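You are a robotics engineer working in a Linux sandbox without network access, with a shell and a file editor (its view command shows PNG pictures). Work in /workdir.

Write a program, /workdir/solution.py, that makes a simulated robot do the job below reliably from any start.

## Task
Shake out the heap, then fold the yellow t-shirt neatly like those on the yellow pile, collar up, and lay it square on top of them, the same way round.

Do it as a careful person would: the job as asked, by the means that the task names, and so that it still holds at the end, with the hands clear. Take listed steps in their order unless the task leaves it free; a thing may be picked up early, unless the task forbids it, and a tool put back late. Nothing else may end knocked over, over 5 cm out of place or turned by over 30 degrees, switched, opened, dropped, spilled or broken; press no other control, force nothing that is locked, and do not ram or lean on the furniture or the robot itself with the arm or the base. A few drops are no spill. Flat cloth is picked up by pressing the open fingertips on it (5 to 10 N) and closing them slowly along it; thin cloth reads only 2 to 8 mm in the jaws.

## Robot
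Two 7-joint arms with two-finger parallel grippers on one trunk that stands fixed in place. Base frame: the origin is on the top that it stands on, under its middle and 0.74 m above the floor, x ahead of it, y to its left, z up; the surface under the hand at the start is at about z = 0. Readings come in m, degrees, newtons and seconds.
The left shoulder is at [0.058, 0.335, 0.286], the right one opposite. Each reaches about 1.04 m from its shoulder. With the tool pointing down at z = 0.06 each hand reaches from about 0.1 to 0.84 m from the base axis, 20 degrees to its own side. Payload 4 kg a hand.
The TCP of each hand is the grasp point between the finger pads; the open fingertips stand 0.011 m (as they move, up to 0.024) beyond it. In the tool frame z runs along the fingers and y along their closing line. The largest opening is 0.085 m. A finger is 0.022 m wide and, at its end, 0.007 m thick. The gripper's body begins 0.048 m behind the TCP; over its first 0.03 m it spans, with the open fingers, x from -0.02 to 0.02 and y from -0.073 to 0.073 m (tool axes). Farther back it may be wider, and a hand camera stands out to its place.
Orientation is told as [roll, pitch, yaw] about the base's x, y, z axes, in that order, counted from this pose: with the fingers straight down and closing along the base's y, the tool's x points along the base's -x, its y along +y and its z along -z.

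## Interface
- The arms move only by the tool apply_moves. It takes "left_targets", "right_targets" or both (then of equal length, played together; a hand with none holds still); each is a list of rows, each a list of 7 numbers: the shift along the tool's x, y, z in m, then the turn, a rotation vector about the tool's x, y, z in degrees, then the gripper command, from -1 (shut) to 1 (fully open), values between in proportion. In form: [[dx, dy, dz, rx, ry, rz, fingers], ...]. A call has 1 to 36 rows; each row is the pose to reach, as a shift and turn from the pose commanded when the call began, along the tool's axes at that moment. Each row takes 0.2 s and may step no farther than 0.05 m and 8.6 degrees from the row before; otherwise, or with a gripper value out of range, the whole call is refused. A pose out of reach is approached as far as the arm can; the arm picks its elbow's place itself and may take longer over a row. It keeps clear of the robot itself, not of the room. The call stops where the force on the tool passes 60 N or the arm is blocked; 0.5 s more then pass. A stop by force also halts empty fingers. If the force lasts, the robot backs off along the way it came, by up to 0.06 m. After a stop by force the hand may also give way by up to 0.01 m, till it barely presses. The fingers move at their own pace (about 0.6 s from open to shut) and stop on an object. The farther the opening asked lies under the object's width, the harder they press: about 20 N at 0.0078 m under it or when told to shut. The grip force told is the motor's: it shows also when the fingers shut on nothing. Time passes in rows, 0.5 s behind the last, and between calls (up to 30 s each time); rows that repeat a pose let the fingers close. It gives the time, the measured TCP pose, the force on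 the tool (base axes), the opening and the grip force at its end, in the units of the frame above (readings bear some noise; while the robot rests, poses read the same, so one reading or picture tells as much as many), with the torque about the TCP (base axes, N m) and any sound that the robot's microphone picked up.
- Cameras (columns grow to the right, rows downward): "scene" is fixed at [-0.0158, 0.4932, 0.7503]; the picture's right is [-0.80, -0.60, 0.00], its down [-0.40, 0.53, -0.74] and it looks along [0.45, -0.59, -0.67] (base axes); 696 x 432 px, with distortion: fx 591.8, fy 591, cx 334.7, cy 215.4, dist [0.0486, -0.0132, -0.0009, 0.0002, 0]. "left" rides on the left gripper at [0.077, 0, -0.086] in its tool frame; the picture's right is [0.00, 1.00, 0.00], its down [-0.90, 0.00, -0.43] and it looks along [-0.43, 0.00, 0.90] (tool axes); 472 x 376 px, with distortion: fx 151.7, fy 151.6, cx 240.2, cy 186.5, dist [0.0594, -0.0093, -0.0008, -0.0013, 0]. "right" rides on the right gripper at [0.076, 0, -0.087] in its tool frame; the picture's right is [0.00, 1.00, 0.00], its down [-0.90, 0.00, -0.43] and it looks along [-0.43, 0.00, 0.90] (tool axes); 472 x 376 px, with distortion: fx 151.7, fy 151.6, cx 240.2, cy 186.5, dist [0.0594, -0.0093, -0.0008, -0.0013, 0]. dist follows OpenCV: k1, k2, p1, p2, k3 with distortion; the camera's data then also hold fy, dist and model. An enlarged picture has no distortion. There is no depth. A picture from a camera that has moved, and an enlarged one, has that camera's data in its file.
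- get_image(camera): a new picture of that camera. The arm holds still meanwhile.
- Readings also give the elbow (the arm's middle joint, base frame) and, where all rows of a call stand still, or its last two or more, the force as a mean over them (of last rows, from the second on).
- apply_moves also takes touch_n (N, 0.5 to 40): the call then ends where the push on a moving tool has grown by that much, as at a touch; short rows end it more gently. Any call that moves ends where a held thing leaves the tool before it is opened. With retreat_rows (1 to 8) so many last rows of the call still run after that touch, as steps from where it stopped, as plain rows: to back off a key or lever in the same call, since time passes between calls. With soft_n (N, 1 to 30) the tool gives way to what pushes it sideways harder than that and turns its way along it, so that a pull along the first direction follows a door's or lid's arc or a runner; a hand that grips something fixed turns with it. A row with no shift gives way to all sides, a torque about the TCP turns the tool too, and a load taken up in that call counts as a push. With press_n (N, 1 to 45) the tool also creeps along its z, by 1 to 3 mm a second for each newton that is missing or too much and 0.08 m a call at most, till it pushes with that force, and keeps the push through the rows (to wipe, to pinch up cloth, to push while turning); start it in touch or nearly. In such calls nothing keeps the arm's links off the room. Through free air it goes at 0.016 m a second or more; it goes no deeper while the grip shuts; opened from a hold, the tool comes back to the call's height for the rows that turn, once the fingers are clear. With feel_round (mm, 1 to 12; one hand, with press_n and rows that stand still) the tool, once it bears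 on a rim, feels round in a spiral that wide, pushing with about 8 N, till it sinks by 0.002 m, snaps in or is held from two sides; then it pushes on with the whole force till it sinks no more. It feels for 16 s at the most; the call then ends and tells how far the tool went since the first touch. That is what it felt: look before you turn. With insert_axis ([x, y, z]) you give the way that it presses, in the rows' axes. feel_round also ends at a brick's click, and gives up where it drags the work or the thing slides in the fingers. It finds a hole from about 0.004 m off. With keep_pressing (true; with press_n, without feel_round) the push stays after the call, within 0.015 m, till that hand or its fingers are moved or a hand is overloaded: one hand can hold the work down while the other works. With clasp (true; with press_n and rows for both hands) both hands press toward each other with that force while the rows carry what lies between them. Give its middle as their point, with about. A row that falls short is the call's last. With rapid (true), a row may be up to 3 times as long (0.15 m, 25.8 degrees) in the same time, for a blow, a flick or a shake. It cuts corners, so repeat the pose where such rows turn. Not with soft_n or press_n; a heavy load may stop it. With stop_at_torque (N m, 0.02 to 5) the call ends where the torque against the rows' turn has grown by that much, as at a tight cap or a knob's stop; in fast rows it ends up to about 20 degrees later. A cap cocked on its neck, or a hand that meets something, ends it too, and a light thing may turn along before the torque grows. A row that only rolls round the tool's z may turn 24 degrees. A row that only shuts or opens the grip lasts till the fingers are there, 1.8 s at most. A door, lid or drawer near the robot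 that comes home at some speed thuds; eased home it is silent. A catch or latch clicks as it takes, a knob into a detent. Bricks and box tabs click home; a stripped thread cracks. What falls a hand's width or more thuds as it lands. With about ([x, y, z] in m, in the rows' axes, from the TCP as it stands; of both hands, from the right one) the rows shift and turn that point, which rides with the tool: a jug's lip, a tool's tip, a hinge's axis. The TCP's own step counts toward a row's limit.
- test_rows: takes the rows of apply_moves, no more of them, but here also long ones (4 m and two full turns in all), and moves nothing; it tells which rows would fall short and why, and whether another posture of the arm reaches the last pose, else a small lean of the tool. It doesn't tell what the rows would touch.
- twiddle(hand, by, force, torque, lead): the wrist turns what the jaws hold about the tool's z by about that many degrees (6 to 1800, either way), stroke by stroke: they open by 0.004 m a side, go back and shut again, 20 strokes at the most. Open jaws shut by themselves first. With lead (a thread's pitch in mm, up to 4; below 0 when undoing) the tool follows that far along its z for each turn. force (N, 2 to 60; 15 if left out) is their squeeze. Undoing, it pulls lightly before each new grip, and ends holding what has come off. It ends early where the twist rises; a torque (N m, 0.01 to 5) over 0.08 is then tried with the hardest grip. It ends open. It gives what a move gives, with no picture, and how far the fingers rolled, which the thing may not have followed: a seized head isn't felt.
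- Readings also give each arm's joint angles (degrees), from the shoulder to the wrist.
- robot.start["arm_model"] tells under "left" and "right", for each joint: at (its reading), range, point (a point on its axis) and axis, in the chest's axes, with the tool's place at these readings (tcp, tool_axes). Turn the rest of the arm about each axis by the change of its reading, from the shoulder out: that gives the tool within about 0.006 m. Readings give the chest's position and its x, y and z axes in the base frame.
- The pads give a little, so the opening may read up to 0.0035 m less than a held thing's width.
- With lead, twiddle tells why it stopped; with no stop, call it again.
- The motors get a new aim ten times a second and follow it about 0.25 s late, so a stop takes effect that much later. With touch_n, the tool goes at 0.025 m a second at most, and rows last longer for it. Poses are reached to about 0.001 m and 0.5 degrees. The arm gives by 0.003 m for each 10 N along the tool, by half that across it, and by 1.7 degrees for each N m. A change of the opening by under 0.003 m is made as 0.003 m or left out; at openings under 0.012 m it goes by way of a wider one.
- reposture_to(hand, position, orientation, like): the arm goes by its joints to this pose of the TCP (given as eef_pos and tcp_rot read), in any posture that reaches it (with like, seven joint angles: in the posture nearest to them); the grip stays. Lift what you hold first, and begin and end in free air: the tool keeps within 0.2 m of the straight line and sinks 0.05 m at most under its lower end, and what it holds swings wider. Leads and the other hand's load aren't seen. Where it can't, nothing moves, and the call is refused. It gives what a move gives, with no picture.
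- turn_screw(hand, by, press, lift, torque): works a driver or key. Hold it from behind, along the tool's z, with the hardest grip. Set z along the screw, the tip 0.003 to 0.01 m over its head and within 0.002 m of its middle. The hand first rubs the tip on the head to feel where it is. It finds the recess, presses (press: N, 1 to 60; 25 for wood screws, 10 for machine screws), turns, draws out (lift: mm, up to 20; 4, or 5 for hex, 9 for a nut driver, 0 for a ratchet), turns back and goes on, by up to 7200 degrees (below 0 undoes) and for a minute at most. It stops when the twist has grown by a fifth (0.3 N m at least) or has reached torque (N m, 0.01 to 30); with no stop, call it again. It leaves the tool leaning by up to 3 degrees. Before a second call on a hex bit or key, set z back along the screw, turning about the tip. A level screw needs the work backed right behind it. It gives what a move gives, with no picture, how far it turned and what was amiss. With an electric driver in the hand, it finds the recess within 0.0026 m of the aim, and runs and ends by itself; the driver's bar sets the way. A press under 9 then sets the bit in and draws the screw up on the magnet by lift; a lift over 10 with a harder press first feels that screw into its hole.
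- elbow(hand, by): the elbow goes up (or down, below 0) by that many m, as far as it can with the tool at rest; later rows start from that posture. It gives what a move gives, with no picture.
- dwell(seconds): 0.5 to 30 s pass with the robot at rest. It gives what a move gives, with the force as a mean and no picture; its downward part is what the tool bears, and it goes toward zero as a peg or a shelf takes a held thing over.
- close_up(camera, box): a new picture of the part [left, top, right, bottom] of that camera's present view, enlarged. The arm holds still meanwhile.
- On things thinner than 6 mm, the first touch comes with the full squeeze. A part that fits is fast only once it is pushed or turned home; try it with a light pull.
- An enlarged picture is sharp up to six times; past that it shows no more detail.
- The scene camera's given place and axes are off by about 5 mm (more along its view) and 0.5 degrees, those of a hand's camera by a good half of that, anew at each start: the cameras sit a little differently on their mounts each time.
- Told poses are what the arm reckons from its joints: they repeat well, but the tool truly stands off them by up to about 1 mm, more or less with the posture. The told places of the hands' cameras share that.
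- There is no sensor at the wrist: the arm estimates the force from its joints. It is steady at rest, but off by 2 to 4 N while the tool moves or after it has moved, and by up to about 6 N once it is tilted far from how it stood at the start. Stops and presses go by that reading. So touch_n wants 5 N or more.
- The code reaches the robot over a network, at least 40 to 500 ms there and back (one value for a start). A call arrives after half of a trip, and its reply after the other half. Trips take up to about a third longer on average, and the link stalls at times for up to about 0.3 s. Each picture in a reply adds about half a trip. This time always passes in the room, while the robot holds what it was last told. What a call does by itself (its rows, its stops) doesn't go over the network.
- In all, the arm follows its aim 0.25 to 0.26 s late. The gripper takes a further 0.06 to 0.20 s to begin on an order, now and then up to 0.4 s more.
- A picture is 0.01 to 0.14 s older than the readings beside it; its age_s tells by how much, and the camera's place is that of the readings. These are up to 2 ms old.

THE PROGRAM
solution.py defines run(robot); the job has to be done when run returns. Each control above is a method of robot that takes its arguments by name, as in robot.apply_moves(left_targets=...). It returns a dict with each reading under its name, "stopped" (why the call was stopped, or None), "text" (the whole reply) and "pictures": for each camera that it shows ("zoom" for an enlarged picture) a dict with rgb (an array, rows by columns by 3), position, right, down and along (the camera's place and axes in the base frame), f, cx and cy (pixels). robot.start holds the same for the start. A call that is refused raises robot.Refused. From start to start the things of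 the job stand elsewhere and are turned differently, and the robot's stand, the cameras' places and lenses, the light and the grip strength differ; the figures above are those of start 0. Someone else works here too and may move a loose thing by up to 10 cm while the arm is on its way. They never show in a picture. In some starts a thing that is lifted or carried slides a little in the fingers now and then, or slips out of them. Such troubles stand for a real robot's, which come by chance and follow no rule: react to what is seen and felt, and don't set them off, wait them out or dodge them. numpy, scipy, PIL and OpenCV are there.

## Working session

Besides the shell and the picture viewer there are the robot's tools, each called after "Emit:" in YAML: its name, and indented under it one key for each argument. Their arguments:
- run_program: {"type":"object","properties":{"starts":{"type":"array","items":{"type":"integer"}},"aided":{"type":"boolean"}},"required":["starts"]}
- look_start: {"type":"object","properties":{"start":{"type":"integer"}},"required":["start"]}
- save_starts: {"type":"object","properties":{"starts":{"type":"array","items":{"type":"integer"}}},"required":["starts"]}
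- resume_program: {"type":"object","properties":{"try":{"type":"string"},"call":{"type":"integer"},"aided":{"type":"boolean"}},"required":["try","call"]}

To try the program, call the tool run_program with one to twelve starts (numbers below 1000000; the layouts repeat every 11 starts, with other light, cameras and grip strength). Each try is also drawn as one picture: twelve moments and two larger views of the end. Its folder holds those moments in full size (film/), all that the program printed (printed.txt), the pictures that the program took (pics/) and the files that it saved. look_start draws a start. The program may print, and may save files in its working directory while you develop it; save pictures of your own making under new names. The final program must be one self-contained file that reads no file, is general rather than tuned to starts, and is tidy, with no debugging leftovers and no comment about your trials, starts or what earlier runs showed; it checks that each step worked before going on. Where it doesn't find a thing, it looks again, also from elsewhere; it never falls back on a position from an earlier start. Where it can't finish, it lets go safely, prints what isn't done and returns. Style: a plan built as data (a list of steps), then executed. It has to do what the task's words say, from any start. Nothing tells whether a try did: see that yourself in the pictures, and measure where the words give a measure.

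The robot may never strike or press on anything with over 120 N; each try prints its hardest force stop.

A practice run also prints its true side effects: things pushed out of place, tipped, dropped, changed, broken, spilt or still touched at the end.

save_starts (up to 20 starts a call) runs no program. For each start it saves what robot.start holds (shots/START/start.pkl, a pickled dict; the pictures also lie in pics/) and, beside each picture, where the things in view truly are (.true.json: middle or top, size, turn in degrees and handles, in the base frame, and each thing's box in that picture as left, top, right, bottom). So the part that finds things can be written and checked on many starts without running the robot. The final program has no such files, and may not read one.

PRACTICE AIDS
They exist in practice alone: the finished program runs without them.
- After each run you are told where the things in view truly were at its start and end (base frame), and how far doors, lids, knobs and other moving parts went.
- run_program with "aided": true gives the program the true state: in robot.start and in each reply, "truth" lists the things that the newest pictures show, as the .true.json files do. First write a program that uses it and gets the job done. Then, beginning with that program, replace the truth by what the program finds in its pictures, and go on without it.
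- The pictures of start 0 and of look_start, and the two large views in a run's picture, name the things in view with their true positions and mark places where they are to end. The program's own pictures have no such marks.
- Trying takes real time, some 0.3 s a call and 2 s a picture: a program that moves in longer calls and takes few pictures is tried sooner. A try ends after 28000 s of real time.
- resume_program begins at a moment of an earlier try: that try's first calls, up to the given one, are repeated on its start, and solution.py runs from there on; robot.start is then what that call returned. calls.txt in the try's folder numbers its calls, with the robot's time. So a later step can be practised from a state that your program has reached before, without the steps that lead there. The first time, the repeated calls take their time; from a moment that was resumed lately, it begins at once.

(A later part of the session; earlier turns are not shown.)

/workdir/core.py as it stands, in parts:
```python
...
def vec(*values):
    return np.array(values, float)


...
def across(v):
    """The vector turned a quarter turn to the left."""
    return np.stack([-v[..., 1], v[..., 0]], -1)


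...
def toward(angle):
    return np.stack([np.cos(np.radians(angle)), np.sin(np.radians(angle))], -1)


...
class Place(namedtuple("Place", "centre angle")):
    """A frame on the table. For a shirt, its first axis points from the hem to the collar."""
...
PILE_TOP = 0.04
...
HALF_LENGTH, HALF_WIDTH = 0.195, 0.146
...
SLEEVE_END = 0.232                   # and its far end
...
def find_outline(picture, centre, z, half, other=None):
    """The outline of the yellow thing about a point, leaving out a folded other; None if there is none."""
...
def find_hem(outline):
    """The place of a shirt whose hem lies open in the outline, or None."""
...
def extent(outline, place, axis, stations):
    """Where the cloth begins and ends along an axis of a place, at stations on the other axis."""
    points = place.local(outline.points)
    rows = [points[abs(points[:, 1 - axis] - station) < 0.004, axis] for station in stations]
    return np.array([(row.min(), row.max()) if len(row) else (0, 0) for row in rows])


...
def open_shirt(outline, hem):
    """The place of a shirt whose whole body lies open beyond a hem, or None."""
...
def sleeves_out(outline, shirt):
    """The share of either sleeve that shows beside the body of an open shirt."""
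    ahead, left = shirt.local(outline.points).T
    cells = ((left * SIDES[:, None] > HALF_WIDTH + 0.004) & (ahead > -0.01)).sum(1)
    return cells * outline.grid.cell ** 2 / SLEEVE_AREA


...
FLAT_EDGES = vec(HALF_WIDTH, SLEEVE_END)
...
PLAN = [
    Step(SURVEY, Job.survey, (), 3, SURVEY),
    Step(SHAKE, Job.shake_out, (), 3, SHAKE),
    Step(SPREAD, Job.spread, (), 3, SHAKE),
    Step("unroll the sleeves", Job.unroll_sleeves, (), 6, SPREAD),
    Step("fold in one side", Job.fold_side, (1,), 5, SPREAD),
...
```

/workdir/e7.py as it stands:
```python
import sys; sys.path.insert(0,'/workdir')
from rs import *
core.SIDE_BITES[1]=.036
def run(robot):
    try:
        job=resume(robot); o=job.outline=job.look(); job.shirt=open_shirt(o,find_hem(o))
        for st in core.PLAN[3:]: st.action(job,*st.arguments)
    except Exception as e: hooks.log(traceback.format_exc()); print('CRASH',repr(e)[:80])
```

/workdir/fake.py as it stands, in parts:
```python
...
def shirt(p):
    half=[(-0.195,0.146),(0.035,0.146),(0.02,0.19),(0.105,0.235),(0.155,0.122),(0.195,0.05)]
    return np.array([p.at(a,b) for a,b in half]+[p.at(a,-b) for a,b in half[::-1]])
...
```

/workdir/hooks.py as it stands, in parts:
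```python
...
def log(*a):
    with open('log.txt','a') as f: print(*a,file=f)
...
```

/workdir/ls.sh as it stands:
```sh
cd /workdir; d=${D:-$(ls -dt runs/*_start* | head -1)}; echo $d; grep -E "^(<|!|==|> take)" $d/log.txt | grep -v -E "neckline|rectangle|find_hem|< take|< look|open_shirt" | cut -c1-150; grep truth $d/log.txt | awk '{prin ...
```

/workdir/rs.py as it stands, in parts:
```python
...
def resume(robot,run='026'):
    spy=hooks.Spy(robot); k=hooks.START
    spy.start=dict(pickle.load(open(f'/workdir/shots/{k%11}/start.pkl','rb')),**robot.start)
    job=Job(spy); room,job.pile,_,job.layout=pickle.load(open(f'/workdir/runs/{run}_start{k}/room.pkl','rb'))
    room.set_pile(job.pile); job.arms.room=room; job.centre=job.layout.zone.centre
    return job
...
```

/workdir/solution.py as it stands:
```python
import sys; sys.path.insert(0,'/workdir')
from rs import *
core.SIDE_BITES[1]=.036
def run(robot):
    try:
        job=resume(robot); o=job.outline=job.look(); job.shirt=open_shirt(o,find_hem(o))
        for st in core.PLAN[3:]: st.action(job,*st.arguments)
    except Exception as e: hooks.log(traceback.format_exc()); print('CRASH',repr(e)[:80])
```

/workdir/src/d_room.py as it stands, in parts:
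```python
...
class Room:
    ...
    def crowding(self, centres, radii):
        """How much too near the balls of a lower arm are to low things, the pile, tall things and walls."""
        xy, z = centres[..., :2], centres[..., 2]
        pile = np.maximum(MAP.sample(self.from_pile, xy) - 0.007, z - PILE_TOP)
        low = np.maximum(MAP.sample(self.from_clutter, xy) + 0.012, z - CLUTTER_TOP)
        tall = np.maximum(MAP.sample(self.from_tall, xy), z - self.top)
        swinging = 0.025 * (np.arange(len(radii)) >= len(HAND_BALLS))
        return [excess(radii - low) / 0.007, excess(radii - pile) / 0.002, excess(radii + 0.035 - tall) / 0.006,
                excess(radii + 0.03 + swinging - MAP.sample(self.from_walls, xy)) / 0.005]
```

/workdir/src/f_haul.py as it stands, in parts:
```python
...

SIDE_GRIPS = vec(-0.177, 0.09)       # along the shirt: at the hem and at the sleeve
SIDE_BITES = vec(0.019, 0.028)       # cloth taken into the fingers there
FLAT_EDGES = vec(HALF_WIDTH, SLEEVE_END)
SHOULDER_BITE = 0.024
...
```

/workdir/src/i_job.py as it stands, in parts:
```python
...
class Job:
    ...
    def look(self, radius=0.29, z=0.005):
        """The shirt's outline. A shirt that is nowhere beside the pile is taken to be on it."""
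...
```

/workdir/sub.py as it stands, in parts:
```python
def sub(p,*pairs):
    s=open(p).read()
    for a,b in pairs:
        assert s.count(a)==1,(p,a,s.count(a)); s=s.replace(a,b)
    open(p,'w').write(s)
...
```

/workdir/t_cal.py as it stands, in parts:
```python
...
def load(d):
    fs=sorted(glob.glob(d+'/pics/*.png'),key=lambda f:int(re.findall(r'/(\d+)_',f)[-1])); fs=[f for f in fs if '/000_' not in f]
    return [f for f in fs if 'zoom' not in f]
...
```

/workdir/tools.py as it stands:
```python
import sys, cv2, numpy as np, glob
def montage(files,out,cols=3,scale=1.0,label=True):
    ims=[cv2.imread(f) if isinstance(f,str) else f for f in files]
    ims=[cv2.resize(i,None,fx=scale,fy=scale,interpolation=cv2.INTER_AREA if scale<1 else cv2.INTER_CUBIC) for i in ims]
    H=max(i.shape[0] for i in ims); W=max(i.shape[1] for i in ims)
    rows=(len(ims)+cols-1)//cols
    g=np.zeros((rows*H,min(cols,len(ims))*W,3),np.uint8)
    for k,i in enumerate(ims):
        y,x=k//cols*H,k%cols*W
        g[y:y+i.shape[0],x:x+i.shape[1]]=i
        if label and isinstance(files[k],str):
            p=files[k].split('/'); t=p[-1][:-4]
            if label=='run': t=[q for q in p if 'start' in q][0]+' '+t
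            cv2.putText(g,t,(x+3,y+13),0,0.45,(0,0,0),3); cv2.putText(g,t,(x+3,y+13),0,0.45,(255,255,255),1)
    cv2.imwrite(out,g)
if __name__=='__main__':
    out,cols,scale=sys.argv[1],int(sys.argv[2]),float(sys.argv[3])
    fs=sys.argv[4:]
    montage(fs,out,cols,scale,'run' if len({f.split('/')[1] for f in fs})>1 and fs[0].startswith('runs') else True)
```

View /workdir/tmp/m.png

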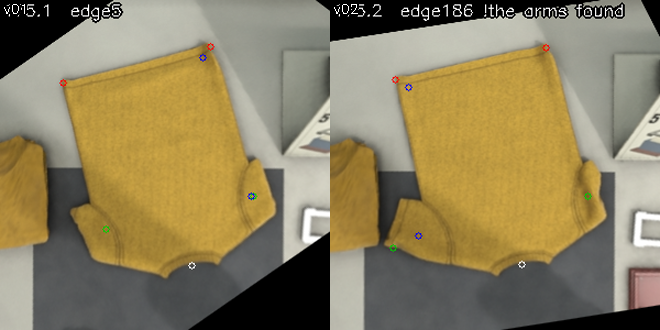

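```bash
cd /workdir && cat > ed.py <<'EOF'
from sub import *
sub('src/d_room.py',("xy) - 0.007, z - PILE_TOP","xy) - 0.002, z - PILE_TOP"))
sub('src/f_haul.py',("vec(-0.177, 0.09) ","vec(-0.177, 0.075)"),("vec(0.019, 0.028)","vec(0.019, 0.032)"),("FLAT_EDGES = vec(HALF_WIDTH, SLEEVE_END)","FLAT_EDGES = vec(HALF_WIDTH, 0.22)"))
sub('e7.py',("core.SIDE_BITES[1]=.036\n",""))
EOF
python3 ed.py && ./build.sh && cp e7.py solution.py
```

```text
(no output)
```

Emit:
resume_program:
  try: "026_start175"
  call: 91
  aided: true

```text
start 175: the program ran to its end; ended at 246 s after 12 calls; force stops 0; side effects: none; picture: runs/031_start175/film.png
truly, at the start (base frame, m): yellow t-shirt middle [0.228, -0.189, 0.035], its own corners (two of the hem, then the upper outer ends) [[0.207, -0.1, 0.015], [0.194, -0.184, 0.002], [0.156, -0.259, 0.001], [0.318, -0.15, 0.004]], the middle of its top edge [0.269, -0.275, 0.004], 22% lying open; folded yellow t-shirt middle [0.361, 0.22, 0.03], turned -83.0 degrees; folded yellow t-shirt middle [0.355, 0.227, 0.01], turned -85.0 degrees
truly, at the end (base frame, m): yellow t-shirt middle [0.41, -0.07, 0.004], its own corners (two of the hem, then the upper outer ends) [[0.58, 0.111, 0.002], [0.636, -0.169, 0.01], [0.364, -0.237, 0.001], [0.274, 0.122, 0.026]], the middle of its top edge [0.238, -0.108, 0.002], 97% lying open; folded yellow t-shirt middle [0.361, 0.22, 0.03], turned -83.0 degrees; folded yellow t-shirt middle [0.355, 0.227, 0.01], turned -85.0 degrees
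!! unroll the s the arms found no way
CRASH Trouble('the arms found no way')
```

```bash
cd /workdir && bash ls.sh
```

```text
runs/031_start175
== STEP unroll the sleeves t 222.3
< sleeves_out [0.409, 0.456]
> take [[0.607, -0.139], [0.368, -0.225]] ([0.249, -0.969],0.034,0,0.001,0.000,7) (7.158,(0,1),[194.417, 194.417]) 
< lies_flat True
< sleeves_out [0.371, 0.867]
> take [[0.567, 0.089], [0.312, 0.078]] ([-0.204, 0.979],0.034,0,0.001,0.000,7) (183.106,(0,1),[11.744, 191.744]) 
! go Trouble('the arms found no way')
!! STEP unroll the sleeves Trouble('the arms found no way')
0.024 0.035 
```

View /workdir/tmp/m.png

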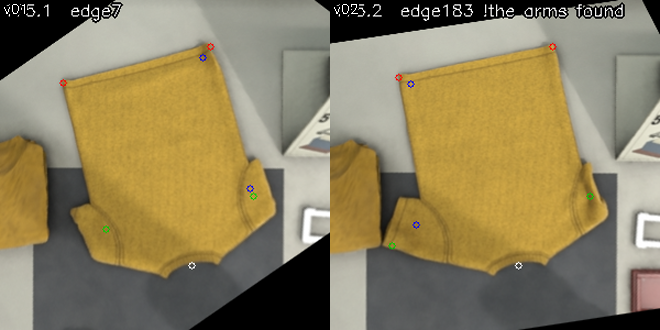

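```bash
cd /workdir && cat > e7.py <<'EOF'
import sys; sys.path.insert(0,'/workdir')
from rs import *
old=core.by_side
def by_side(shirt,side,edges=FLAT_EDGES):
    h=old(shirt,side,edges); d=across(toward(shirt.angle))*(.025 if side>0 else 0)
    def way(s,hands):
        up,down=h.way(s,hands); return up[:2]+[up[2]._replace(points=up[2].points+d)],[q._replace(points=q.points+d) for q in down]
    return h._replace(way=way)
core.by_side=by_side
def run(robot):
    try:
        job=resume(robot); o=job.outline=job.look(); job.shirt=open_shirt(o,find_hem(o))
        for st in core.PLAN[3:]: st.action(job,*st.arguments)
    except Exception as e: hooks.log(traceback.format_exc()); print('CRASH',repr(e)[:80])
EOF
cp e7.py solution.py
```

```text
(no output)
```

Emit:
resume_program:
  try: "026_start175"
  call: 91
  aided: true

```text
start 175: the program ran to its end; ended at 374 s after 71 calls; force stops 0; side effects: none; picture: runs/032_start175/film.png
truly, at the start (base frame, m): yellow t-shirt middle [0.228, -0.189, 0.035], its own corners (two of the hem, then the upper outer ends) [[0.207, -0.1, 0.015], [0.194, -0.184, 0.002], [0.156, -0.259, 0.001], [0.318, -0.15, 0.004]], the middle of its top edge [0.269, -0.275, 0.004], 22% lying open; folded yellow t-shirt middle [0.361, 0.22, 0.03], turned -83.0 degrees; folded yellow t-shirt middle [0.355, 0.227, 0.01], turned -85.0 degrees
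truly, at the end (base frame, m): yellow t-shirt middle [0.355, 0.22, 0.056], its own corners (two of the hem, then the upper outer ends) [[0.422, 0.275, 0.051], [0.424, 0.19, 0.057], [0.351, 0.251, 0.051], [0.346, 0.285, 0.052]], the middle of its top edge [0.429, 0.227, 0.042], 26% lying open; folded yellow t-shirt middle [0.361, 0.22, 0.03], turned -83.0 degrees; folded yellow t-shirt middle [0.355, 0.227, 0.01], turned -85.0 degrees; steel collar middle [0.298, -0.37, 0.006], turned -94.0 degrees; white roller middle [0.256, -0.5, 0.022], turned 1.0 degrees; moistener foot middle [0.188, -0.37, 0.008], turned -90.0 degrees; blue well middle [0.173, -0.5, 0.026], turned -87.0 degrees; roller chock middle [0.258, -0.5, 0.006], turned -90.0 degrees; felt wick middle [0.333, -0.5, 0.009], turned -90.0 degrees; moistener leaflet middle [0.521, -0.495, 0.133], turned -90.0 degrees
!! see that it  the shirt on the pile is creased
CRASH Trouble('the shirt on the pile is creased')
```

```bash
cd /workdir && bash ls.sh
```

```text
runs/032_start175
== STEP unroll the sleeves t 222.3
< sleeves_out [0.409, 0.456]
> take [[0.607, -0.139], [0.368, -0.225]] ([0.249, -0.969],0.034,0,0.001,0.000,7) (7.344,(0,1),[194.417, 194.417]) 
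< lies_flat True
< sleeves_out [0.395, 1.055]
> take [[0.568, 0.068], [0.308, 0.076]] ([-0.224, 0.975],0.034,0,0.001,0.000,7) (124.112,(0,1),[12.929, 192.929]) 
< lies_flat True
< sleeves_out [1.013, 0.969]
== STEP fold in one side t 275.1
> take [[0.621, -0.168], [0.389, -0.288]] ([0.215, -0.977],0.034,0,0.001,0.000,7) (233.322,(0,1),[192.435, 192.435]) 
== STEP see that one side is folded t 291.6
< folded_to True
== STEP fold in the other side t 295.3
> take [[0.569, 0.067], [0.309, 0.076]] ([-0.215, 0.977],0.034,0,0.001,0.000,7) (101.573,(0,1),[12.435, 192.435]) 
== STEP see that both sides are folded t 313.5
< folded_to True
< folded_to True
== STEP fold the collar down to the hem t 319.9
> take [[0.28, -0.179], [0.261, -0.052]] ([-0.979, -0.205],0.034,0,0.001,0.000,7) (27.667,(1,0),[101.821, 101.821]) 
== STEP see that the shirt is folded t 339.2
< as_folded P([0.532, -0.073],12)
== STEP find the pile again t 343.2
< as_folded P([0.362, 0.219],7)
== STEP take up the folded shirt t 347.7
> take [[0.549, 0.002], [0.569, -0.137]] ([0.979, 0.202],0.050,7,0.006,0.000,7) (4.541,(0,1),[281.634, 101.634]) 
== STEP lay it on the pile t 363.3
== STEP see that it lies smooth and square t 368.5
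< as_folded P([0.363, 0.222],12)
< crease_contrast 0.33387327
< faults_on_pile (creased)
!! STEP see that it lies smooth and square Trouble('the shirt on the pile is creased')
0.024 0.034 0.021 0.032 0.036 0.039 0.039 0.087 0.087 
```

View /workdir/tmp/m.png

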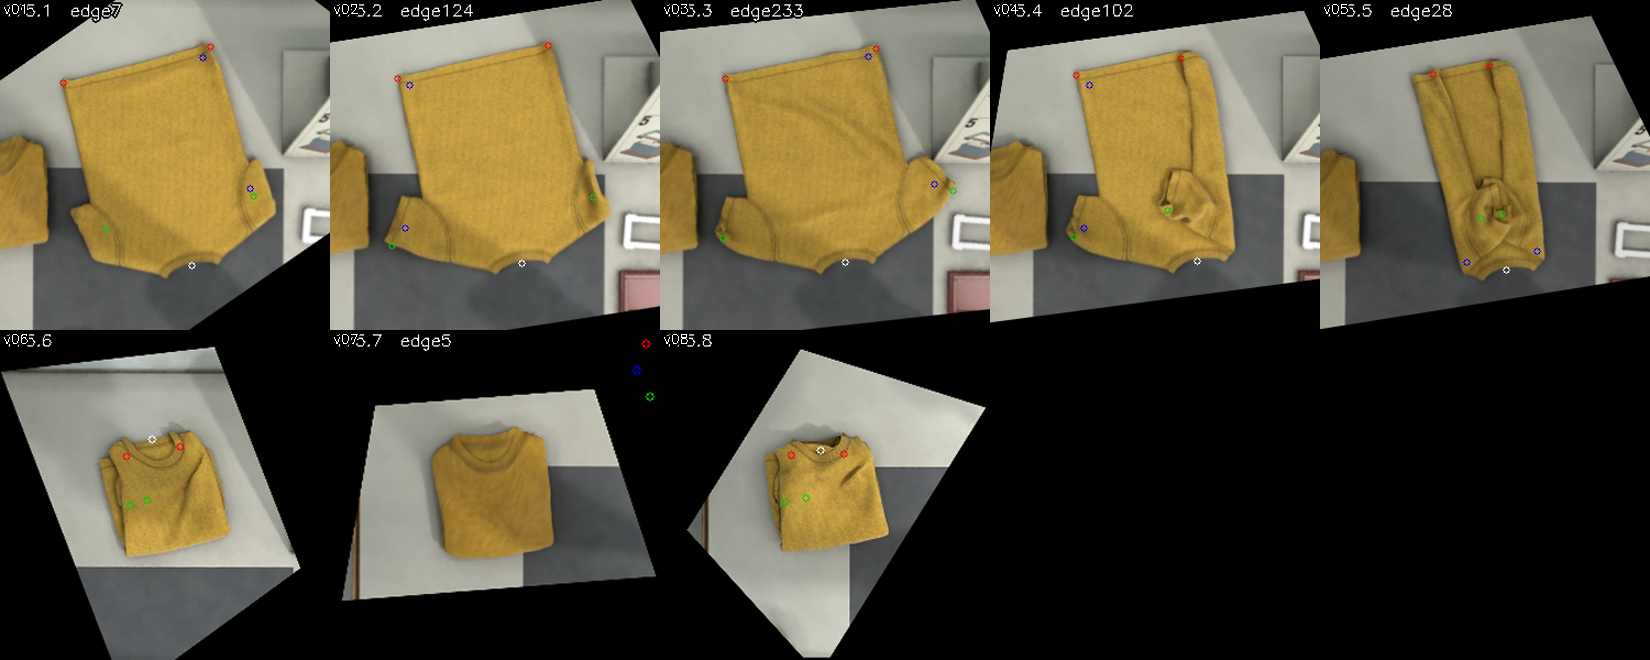

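```bash
cd /workdir && cat t_edge.py && cat > t_e2.py <<'EOF'
import sys,glob,pickle,re
from core import *
np.set_printoptions(linewidth=200,suppress=True)
PILES={0:(.256,.16,8),4:(.172,.154,3),5:(.232,.144,-22),6:(.312,.201,12),7:(.373,.265,31),8:(.315,.254,20),10:(.361,.22,7),1:(.244,.489,-29),9:(.176,.514,-6),2:(.138,.107,-59),3:(.159,.14,-39)}
allv=[]
for run in sys.argv[1:]:
  for d in sorted(glob.glob(f'runs/{run}_start*')):
    k=int(d.split('start')[1]); P=PILES[k%11]; pile=Place(vec(*P[:2]),P[2]); n=0; step=''; sl=[]; FL=.085
    for l in open(d+'/log.txt'):
        if l.startswith('SHORTFALL'): FL=float(l.split()[-1])
        if l.startswith('== STEP'): step=l[8:]
        if l.startswith('< look'):
            n+=1; pic,target,radius,z,t=pickle.load(open(f'{d}/o{n:02d}.pkl','rb'))
            if step.startswith('see that both'):
                o=find_outline(pic,target,z,.35,pile); e=extent(o,sh,1,vec(-.18,-.15,-.1,-.05,0,.05,.1,.14))
                v=np.r_[e[:,1]-FL,-e[:,0]-FL]*1000; allv.append(v); print(k,FL,v[:8].round(),v[8:].round())
        if l.startswith('< open_shirt'):
            v=[float(x) for x in re.findall(r'-?\d+\.?\d*',l)]; sh=Place(vec(*v[:2]),v[2]); o=find_outline(pic,target,z,.39,pile)
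            sl.append(tuple((sleeves_out(o,sh)*60).round().astype(int).tolist()))
    print('     ',k,sl)
print(np.median(allv,0).round())
EOF
python3 t_e2.py 025 026
```

```text
import sys,glob,pickle,re
from core import *
st=np.linspace(-0.185,0.15,12); rows={1:[],-1:[],0:[]}
for d in sorted(sum((glob.glob(f'runs/{r}_start*') for r in sys.argv[1:]),[])):
    n=0; pile=pickle.load(open(d+'/room.pkl','rb'))[1]; flat=None
    for l in open(d+'/log.txt'):
        if l.startswith('== STEP'): step=l[8:]
        if l.startswith('< look'): n+=1
        m=re.match(r'< open_shirt P\(\[([-\d.]+), ([-\d.]+)\],(-?\d+)\)',l)
        if m: flat=n
        if l.startswith('< folded_to'):
            def O(n): pic,target,radius,z,t=pickle.load(open(f'{d}/o{n:02d}.pkl','rb')); return find_outline(pic,target,z,radius+.1,pile)
            f=O(flat); P=open_shirt(f,find_hem(f)); o=O(n); e=extent(o,P,1,st)*(-1,1)
            if n==flat+2:
                ef=extent(f,P,1,st[[0,2,4,6]])*(-1,1)
                for s,k in ((1,1),(-1,0)): rows[s].append(e[:,k]); print(d[-3:],n,l[12:13],'%2d'%s,*['%3d'%(1000*(v-FOLD_LINE)) for v in e[:,k]],'| flat',*['%3d'%(1000*v) for v in ef[:,k]],round(P.angle))
for s in (1,-1): print(s,(1000*np.mean(rows[s],0)).round(),(1000*np.std(rows[s],0)).round())
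      161 [(18, 23)]
      162 [(17, 19), (18, 21)]
      163 [(23, 13)]
      164 [(46, 18), (34, 20), (33, 18)]
      165 [(17, 7), (22, 48)]
      166 [(21, 11), (23, 12), (19, 24), (26, 23)]
      167 [(34, 12)]
      168 [(17, 20), (38, 23)]
      169 [(45, 27), (21, 52), (27, 47)]
      170 [(26, 13), (33, 22)]
      171 [(19, 36), (41, 34)]
      172 [(21, 29), (28, 24)]
173 0.085 [-2. -2.  1.  1.  0. -4. -6. -9.] [ 8.  8.  5.  3.  1. -1.  0. -0.]
      173 [(20, 26), (27, 26), (15, 23), (26, 24)]
174 0.088 [-1.  0. -1. -1. -1. -5. -8. -6.] [ 4.  4.  4.  3.  2. -2.  0. -1.]
      174 [(21, 28)]
175 0.088 [-5.  3.  4.  4.  3.  2.  0. -2.] [ 1.  2.  1. -0. -1. -3. -2. -3.]
175 0.088 [-1.  0.  1.  1.  0.  1.  3.  2.] [ 8.  6.  4.  2. -0. -1. -0. -1.]
      175 [(20, 27), (25, 28), (19, 28), (20, 31)]
176 0.085 [ 2. -0. -1. -0. -3. -5. -5. -7.] [11.  9.  6.  2. -1. -3. -2. -4.]
      176 [(14, 20), (16, 25), (31, 27)]
177 0.085 [-2. -2.  1.  3.  4.  4.  5.  3.] [10. 11.  9.  7.  5.  6. 10. -2.]
      177 [(52, 17), (30, 8), (26, 6)]
178 0.088 [-2. -2.  3.  4.  6.  6. 12. 10.] [ 7.  4.  7.  5.  2. -2. -1. -2.]
      178 [(22, 18), (28, 35)]
179 0.088 [-4. -6. -3. -1. -0. -4. -2. -2.] [-5. -5. -0.  0. -1. -4. -3. -5.]
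      179 [(14, 14), (11, 15), (29, 14)]
180 0.085 [ 1.  1.  1.  3.  2. -0. -0. -0.] [0. 1. 4. 2. 3. 1. 4. 5.]
      180 [(27, 25), (16, 39), (23, 20)]
181 0.085 [2. 4. 6. 6. 3. 1. 0. 6.] [ 4.  6.  6.  7.  3. -2. -1. -1.]
      181 [(22, 20), (1, 54), (8, 39)]
182 0.088 [-4. -3. -3. -2. -2. -3. -4. -7.] [-3. -1.  1. -0. -1. -3.  1. -4.]
      182 [(17, 26), (25, 21)]
183 0.088 [-10.  -7.   1.   3.   2.   2.   1.   2.] [-1.  3.  7.  6.  2.  0.  1.  2.]
      183 [(22, 31), (33, 23)]
184 0.085 [-1. -2. -1. -1. -1. -1. -2.  1.] [ 2. -1. -0.  1. -1. -4. -3. -3.]
      184 [(45, 24)]
[-2. -2.  1.  1.  0. -0. -0. -0.  4.  4.  4.  2.  1. -2. -0. -2.]
```

```bash
cd /workdir; ls; wc -l src/*.py; diff -r src tmp/src_026
```

```text
__pycache__
build.sh
core.py
dev.py
dev2.py
dev_main.py
e1.py
e2.py
e3.py
e4.py
e5.py
e6.py
e7.py
ed.py
fake.py
fake4.py
fin.py
fin2.py
fk.sh
flips.py
fp.py
gap.py
geo.py
hemlaid.py
hf.py
hooks.py
kin.py
last.py
lg.py
ls.sh
old_survey.py
pics
pl.py
rig0.py
rs.py
runs
shots
show.py
solution.py
src
start0
strip.py
sub.py
t_arm.py
t_cal.py
t_cr.py
t_e2.py
t_edge.py
t_fc.py
t_gone.py
t_hc.py
t_ik.py
t_lay.py
t_map.py
t_neck.py
t_neck2.py
t_neck3.py
t_pz.py
t_sl.py
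t_st.py
t_tr.py
t_w.py
t_x.py
tmp
tools.py
var.py
wd.py
xs.sh
   78 src/a_base.py
  387 src/b_arms.py
  153 src/c_see.py
  115 src/d_room.py
  289 src/e_cloth.py
  233 src/f_haul.py
  116 src/g_layout.py
  150 src/h_handle.py
  297 src/i_job.py
 1818 total
diff -r src/a_base.py tmp/src_026/a_base.py
33,36d32
< class Awkward(Trouble):
<     """Cloth lies where the hands cannot take it."""
< 
< 
diff -r src/d_room.py tmp/src_026/d_room.py
100d99
<         self.from_pile = np.ones(tops.shape)
103,104c102,103
<         self.from_pile = (abs(pile.local(MAP.xy)) - PILE_SIZE / 2).max(-1)
<         self.from_clutter = MAP.clearance(~self.table | (self.from_pile < 0.012))
---
>         covered = (abs(pile.local(MAP.xy)) < PILE_SIZE / 2 + 0.012).all(-1)
>         self.from_clutter = MAP.clearance(~self.table | covered)
107c106
<         """How much too near the balls of a lower arm are to low things, the pile, tall things and walls."""
---
>         """How much too near the balls of a lower arm are to low things, tall things and walls."""
109d107
<         pile = np.maximum(MAP.sample(self.from_pile, xy) - 0.002, z - PILE_TOP)
113c111
<         return [excess(radii - low) / 0.007, excess(radii - pile) / 0.002, excess(radii + 0.035 - tall) / 0.006,
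---
>         return [excess(radii - low) / 0.007, excess(radii + 0.035 - tall) / 0.006,
diff -r src/e_cloth.py tmp/src_026/e_cloth.py
11,12c11
< SLEEVE_END = 0.232                   # and its far end
< SHIRT_AREA, SLEEVE_AREA = 0.11, 0.006
---
> SHIRT_AREA = 0.11
231c230,231
<     """Whether the body of an open shirt lies at its full length and breadth."""
---
>     """Whether an open shirt lies at its full length and breadth, with both sleeves showing."""
>     points = shirt.local(outline.points)
233,245c233,236
<     return body > 0.985 and abs(shirt.local(outline.points)[:, 0].max() - HALF_LENGTH) < 0.02
< 
< 
< def sleeves_out(outline, shirt):
<     """The share of either sleeve that shows beside the body of an open shirt."""
<     ahead, left = shirt.local(outline.points).T
<     cells = ((left * SIDES[:, None] > HALF_WIDTH + 0.004) & (ahead > -0.01)).sum(1)
<     return cells * outline.grid.cell ** 2 / SLEEVE_AREA
< 
< 
< def side_edges(outline, shirt, side, stations):
<     """How far one side of an open shirt lies from its middle, at stations along it."""
<     return np.maximum((steady_extent(outline, shirt, 1, stations) * side).max(1), HALF_WIDTH - 0.025)
---
>     sleeves = min(((points[:, 1] * side > HALF_WIDTH + 0.004) & (points[:, 0] > 0.03)).sum()
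>                   for side in SIDES)
>     return (body > 0.985 and abs(points[:, 0].max() - HALF_LENGTH) < 0.02
>             and sleeves * outline.grid.cell ** 2 > 0.0006)
diff -r src/f_haul.py tmp/src_026/f_haul.py
17,19c17,18
< SIDE_GRIPS = vec(-0.177, 0.075)      # along the shirt: at the hem and at the sleeve
< SIDE_BITES = vec(0.019, 0.032)       # cloth taken into the fingers there
< FLAT_EDGES = vec(HALF_WIDTH, 0.22)
---
> SIDE_GRIPS = vec(-0.177, 0.09)       # along the shirt: at the hem and at the sleeve
> SIDE_BITES = vec(0.019, 0.028)       # cloth taken into the fingers there
59,64c58,72
<         for yaws in grip_yaws(stops, grip, hands):
<             route = route_of(stops, Hold(0, hands, yaws))
<             aims = [[stage.get(hand) or aside(hand) for hand in (0, 1)] for stage in route]
<             path, cost = fit_path(aims, partial(strain, room=room), 0.3)
<             holds.append(Hold(cost + brushing + (8 * excess(strain(path, room).max() - 2)) ** 2,
<                               hands, yaws))
---
>         choices = [[None]] * len(hands)
>         if grip.outward is not None:
>             for k, hand in enumerate(hands):
>                 naturals = vec(*(natural_yaw(hand, (stop.points - WRIST * np.sin(np.radians(stop.lean)))[k])
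>                                  - stop.turn for stop in stops))
>                 yaws = wrapped(bearing(grip.outward + 0 * points)[k] + SIDES * 90, naturals.mean())
>                 twists = abs(yaws[:, None] - naturals).max(1)
>                 choices[k] = yaws[twists <= max(twists.min(), 165)]
>         for yaws in itertools.product(*choices):
>             if not cameras_meet(points, yaws):
>                 route = route_of(stops, Hold(0, hands, yaws))
>                 aims = [[stage.get(hand) or aside(hand) for hand in (0, 1)] for stage in route]
>                 path, cost = fit_path(aims, partial(strain, room=room), 0.3)
>                 holds.append(Hold(cost + brushing + (8 * excess(strain(path, room).max() - 2)) ** 2,
>                                   hands, yaws))
68,82d75
< def grip_yaws(stops, grip, hands):
<     """The ways round in which the hands can take a grip without winding up their wrists."""
<     if grip.outward is None:
<         return [(None,) * len(hands)]
<     points = stops[0].points
<     naturals = vec(*([natural_yaw(hand, xy) - stop.turn
<                       for hand, xy in zip(hands, stop.points - WRIST * np.sin(np.radians(stop.lean)))]
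<                      for stop in stops))
<     choices = [wrapped(bearing(grip.outward) + 90 * vec(*senses), naturals.mean(0))
<                for senses in itertools.product(SIDES, repeat=len(hands))]
<     choices = [yaws for yaws in choices if not cameras_meet(points, yaws)]
<     twists = [abs(yaws - naturals).max() for yaws in choices]
<     return [yaws for yaws, twist in zip(choices, twists) if twist <= max(min(twists) + 15, 165)]
< 
< 
85,86c78,79
<     return (len(points) == 2 and span_of(points) < 0.2
<             and (toward(yaws) @ (points[0] - points[1]) * SIDES > 0).all())
---
>     return (None not in yaws and len(points) == 2 and span_of(points) < 0.2
>             and (toward(vec(*yaws)) @ (points[0] - points[1]) * SIDES > 0).all())
127,129c120,121
<     trail = inward * np.reshape(depth, (-1, 1))
<     return [Stop(points + trail + inward * drag, floor + depth, turn, pointing * leans[0]),
<             Stop(points + trail * 0.35, floor + depth * 0.3, turn, pointing * leans[1]),
---
>     return [Stop(points + inward * (depth + drag), floor + depth, turn, pointing * leans[0]),
>             Stop(points + inward * depth * 0.35, floor + depth * 0.3, turn, pointing * leans[1]),
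179,195d170
< def side_grip(shirt, side, edges):
<     """The points and the grip for taking one side, by its edges at the hem and at the sleeve."""
<     return shirt.at(SIDE_GRIPS, side * (edges - SIDE_BITES)), Grip(across(toward(shirt.angle)) * side, 0.034)
< 
< 
< def by_side(shirt, side, edges=FLAT_EDGES):
<     """The haul that lifts a shirt by one side and lays it back, so that the other sleeve trails out flat."""
<     points, grip = side_grip(shirt, side, edges)
<     held, far = edges - SIDE_BITES, shirt.at(SIDE_GRIPS + (0.012, 0), -side * vec(0.19, 0.27))
< 
<     def way(start, hands):
<         z = held + SLEEVE_END + 0.035
<         return (lifting(start, far - start, z) + [Stop(far, z)],
<                 laying(start, -grip.outward, held + HALF_WIDTH, 0.0, 0, grip.outward, 0.02))
<     return Haul(points, grip, way)
< 
< 
211,212c186,189
< def side_fold(shirt, side, edges=FLAT_EDGES):
<     return folding(*side_grip(shirt, side, edges), shirt.at(0, side * FOLD_LINE), 0.008)
---
> def side_fold(shirt, side, edges=vec(HALF_WIDTH, 0.19)):
>     """The haul that folds in one side, by its edges at the hem and at the sleeve."""
>     grip = Grip(across(toward(shirt.angle)) * side, 0.034)
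>     return folding(shirt.at(SIDE_GRIPS, side * (edges - SIDE_BITES)), grip, shirt.at(0, side * FOLD_LINE), 0.008)
diff -r src/g_layout.py tmp/src_026/g_layout.py
56a57
>             from_pile = (abs(self.pile.local(xy)) - PILE_SIZE / 2).max(-1)
58c59
<                            + (excess(0.035 - MAP.sample(self.room.from_pile, xy)) / 0.012) ** 2)
---
>                            + (excess(0.035 - from_pile) / 0.012) ** 2)
diff -r src/i_job.py tmp/src_026/i_job.py
81c81
<             raise Awkward("the cloth lies where the hands cannot take it")
---
>             raise Trouble("the cloth lies where the hands cannot take it")
164,168c164,166
<     def move(self, *hauls, speed=0.6):
<         """Does the easiest of some hauls, gently."""
<         _, hold, up, down = self.take(hauls)
<         self.arms.carry(up, hold, speed=speed, rest=3)
<         self.arms.carry(down, hold, speed=speed, rest=1)
---
>     def fold(self, haul):
>         _, hold, up, down = self.take([haul])
>         self.arms.carry(up + down, hold, speed=0.6, rest=1)
171,188d168
<     def on_side(self, haul, side):
<         return haul(self.shirt, side, side_edges(self.outline, self.shirt, side, SIDE_GRIPS))
< 
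<     def unroll_sleeves(self):
<         with contextlib.suppress(Awkward):
<             for _ in range(4):
<                 rolled = SIDES[sleeves_out(self.outline, self.shirt) < 0.82]
<                 if not len(rolled):
<                     return
<                 self.move(*(self.on_side(by_side, -side) for side in rolled), speed=0.9)
<                 self.outline = self.look()
<                 hem = find_hem(self.outline)
<                 self.shirt = hem and open_shirt(self.outline, hem)
<                 if not (self.shirt and lies_flat(self.outline, self.shirt)):
<                     raise Trouble("the shirt no longer lies flat")
<         if sleeves_out(self.outline, self.shirt).min() < 0.28 and not self.last_try:
<             raise Trouble("a sleeve stays tucked in")
< 
190c170,171
<         self.move(self.on_side(side_fold, side))
---
>         edges = (steady_extent(self.outline, self.shirt, 1, SIDE_GRIPS) * side).max(1)
>         self.fold(side_fold(self.shirt, side, np.maximum(edges, HALF_WIDTH - 0.025)))
200c181
<         self.move(half_fold(strip, grips, steady_extent(self.outline, strip, 0, grips)[:, 1]))
---
>         self.fold(half_fold(strip, grips, steady_extent(self.outline, strip, 0, grips)[:, 1]))
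269d249
<     Step("unroll the sleeves", Job.unroll_sleeves, (), 6, SPREAD),
```

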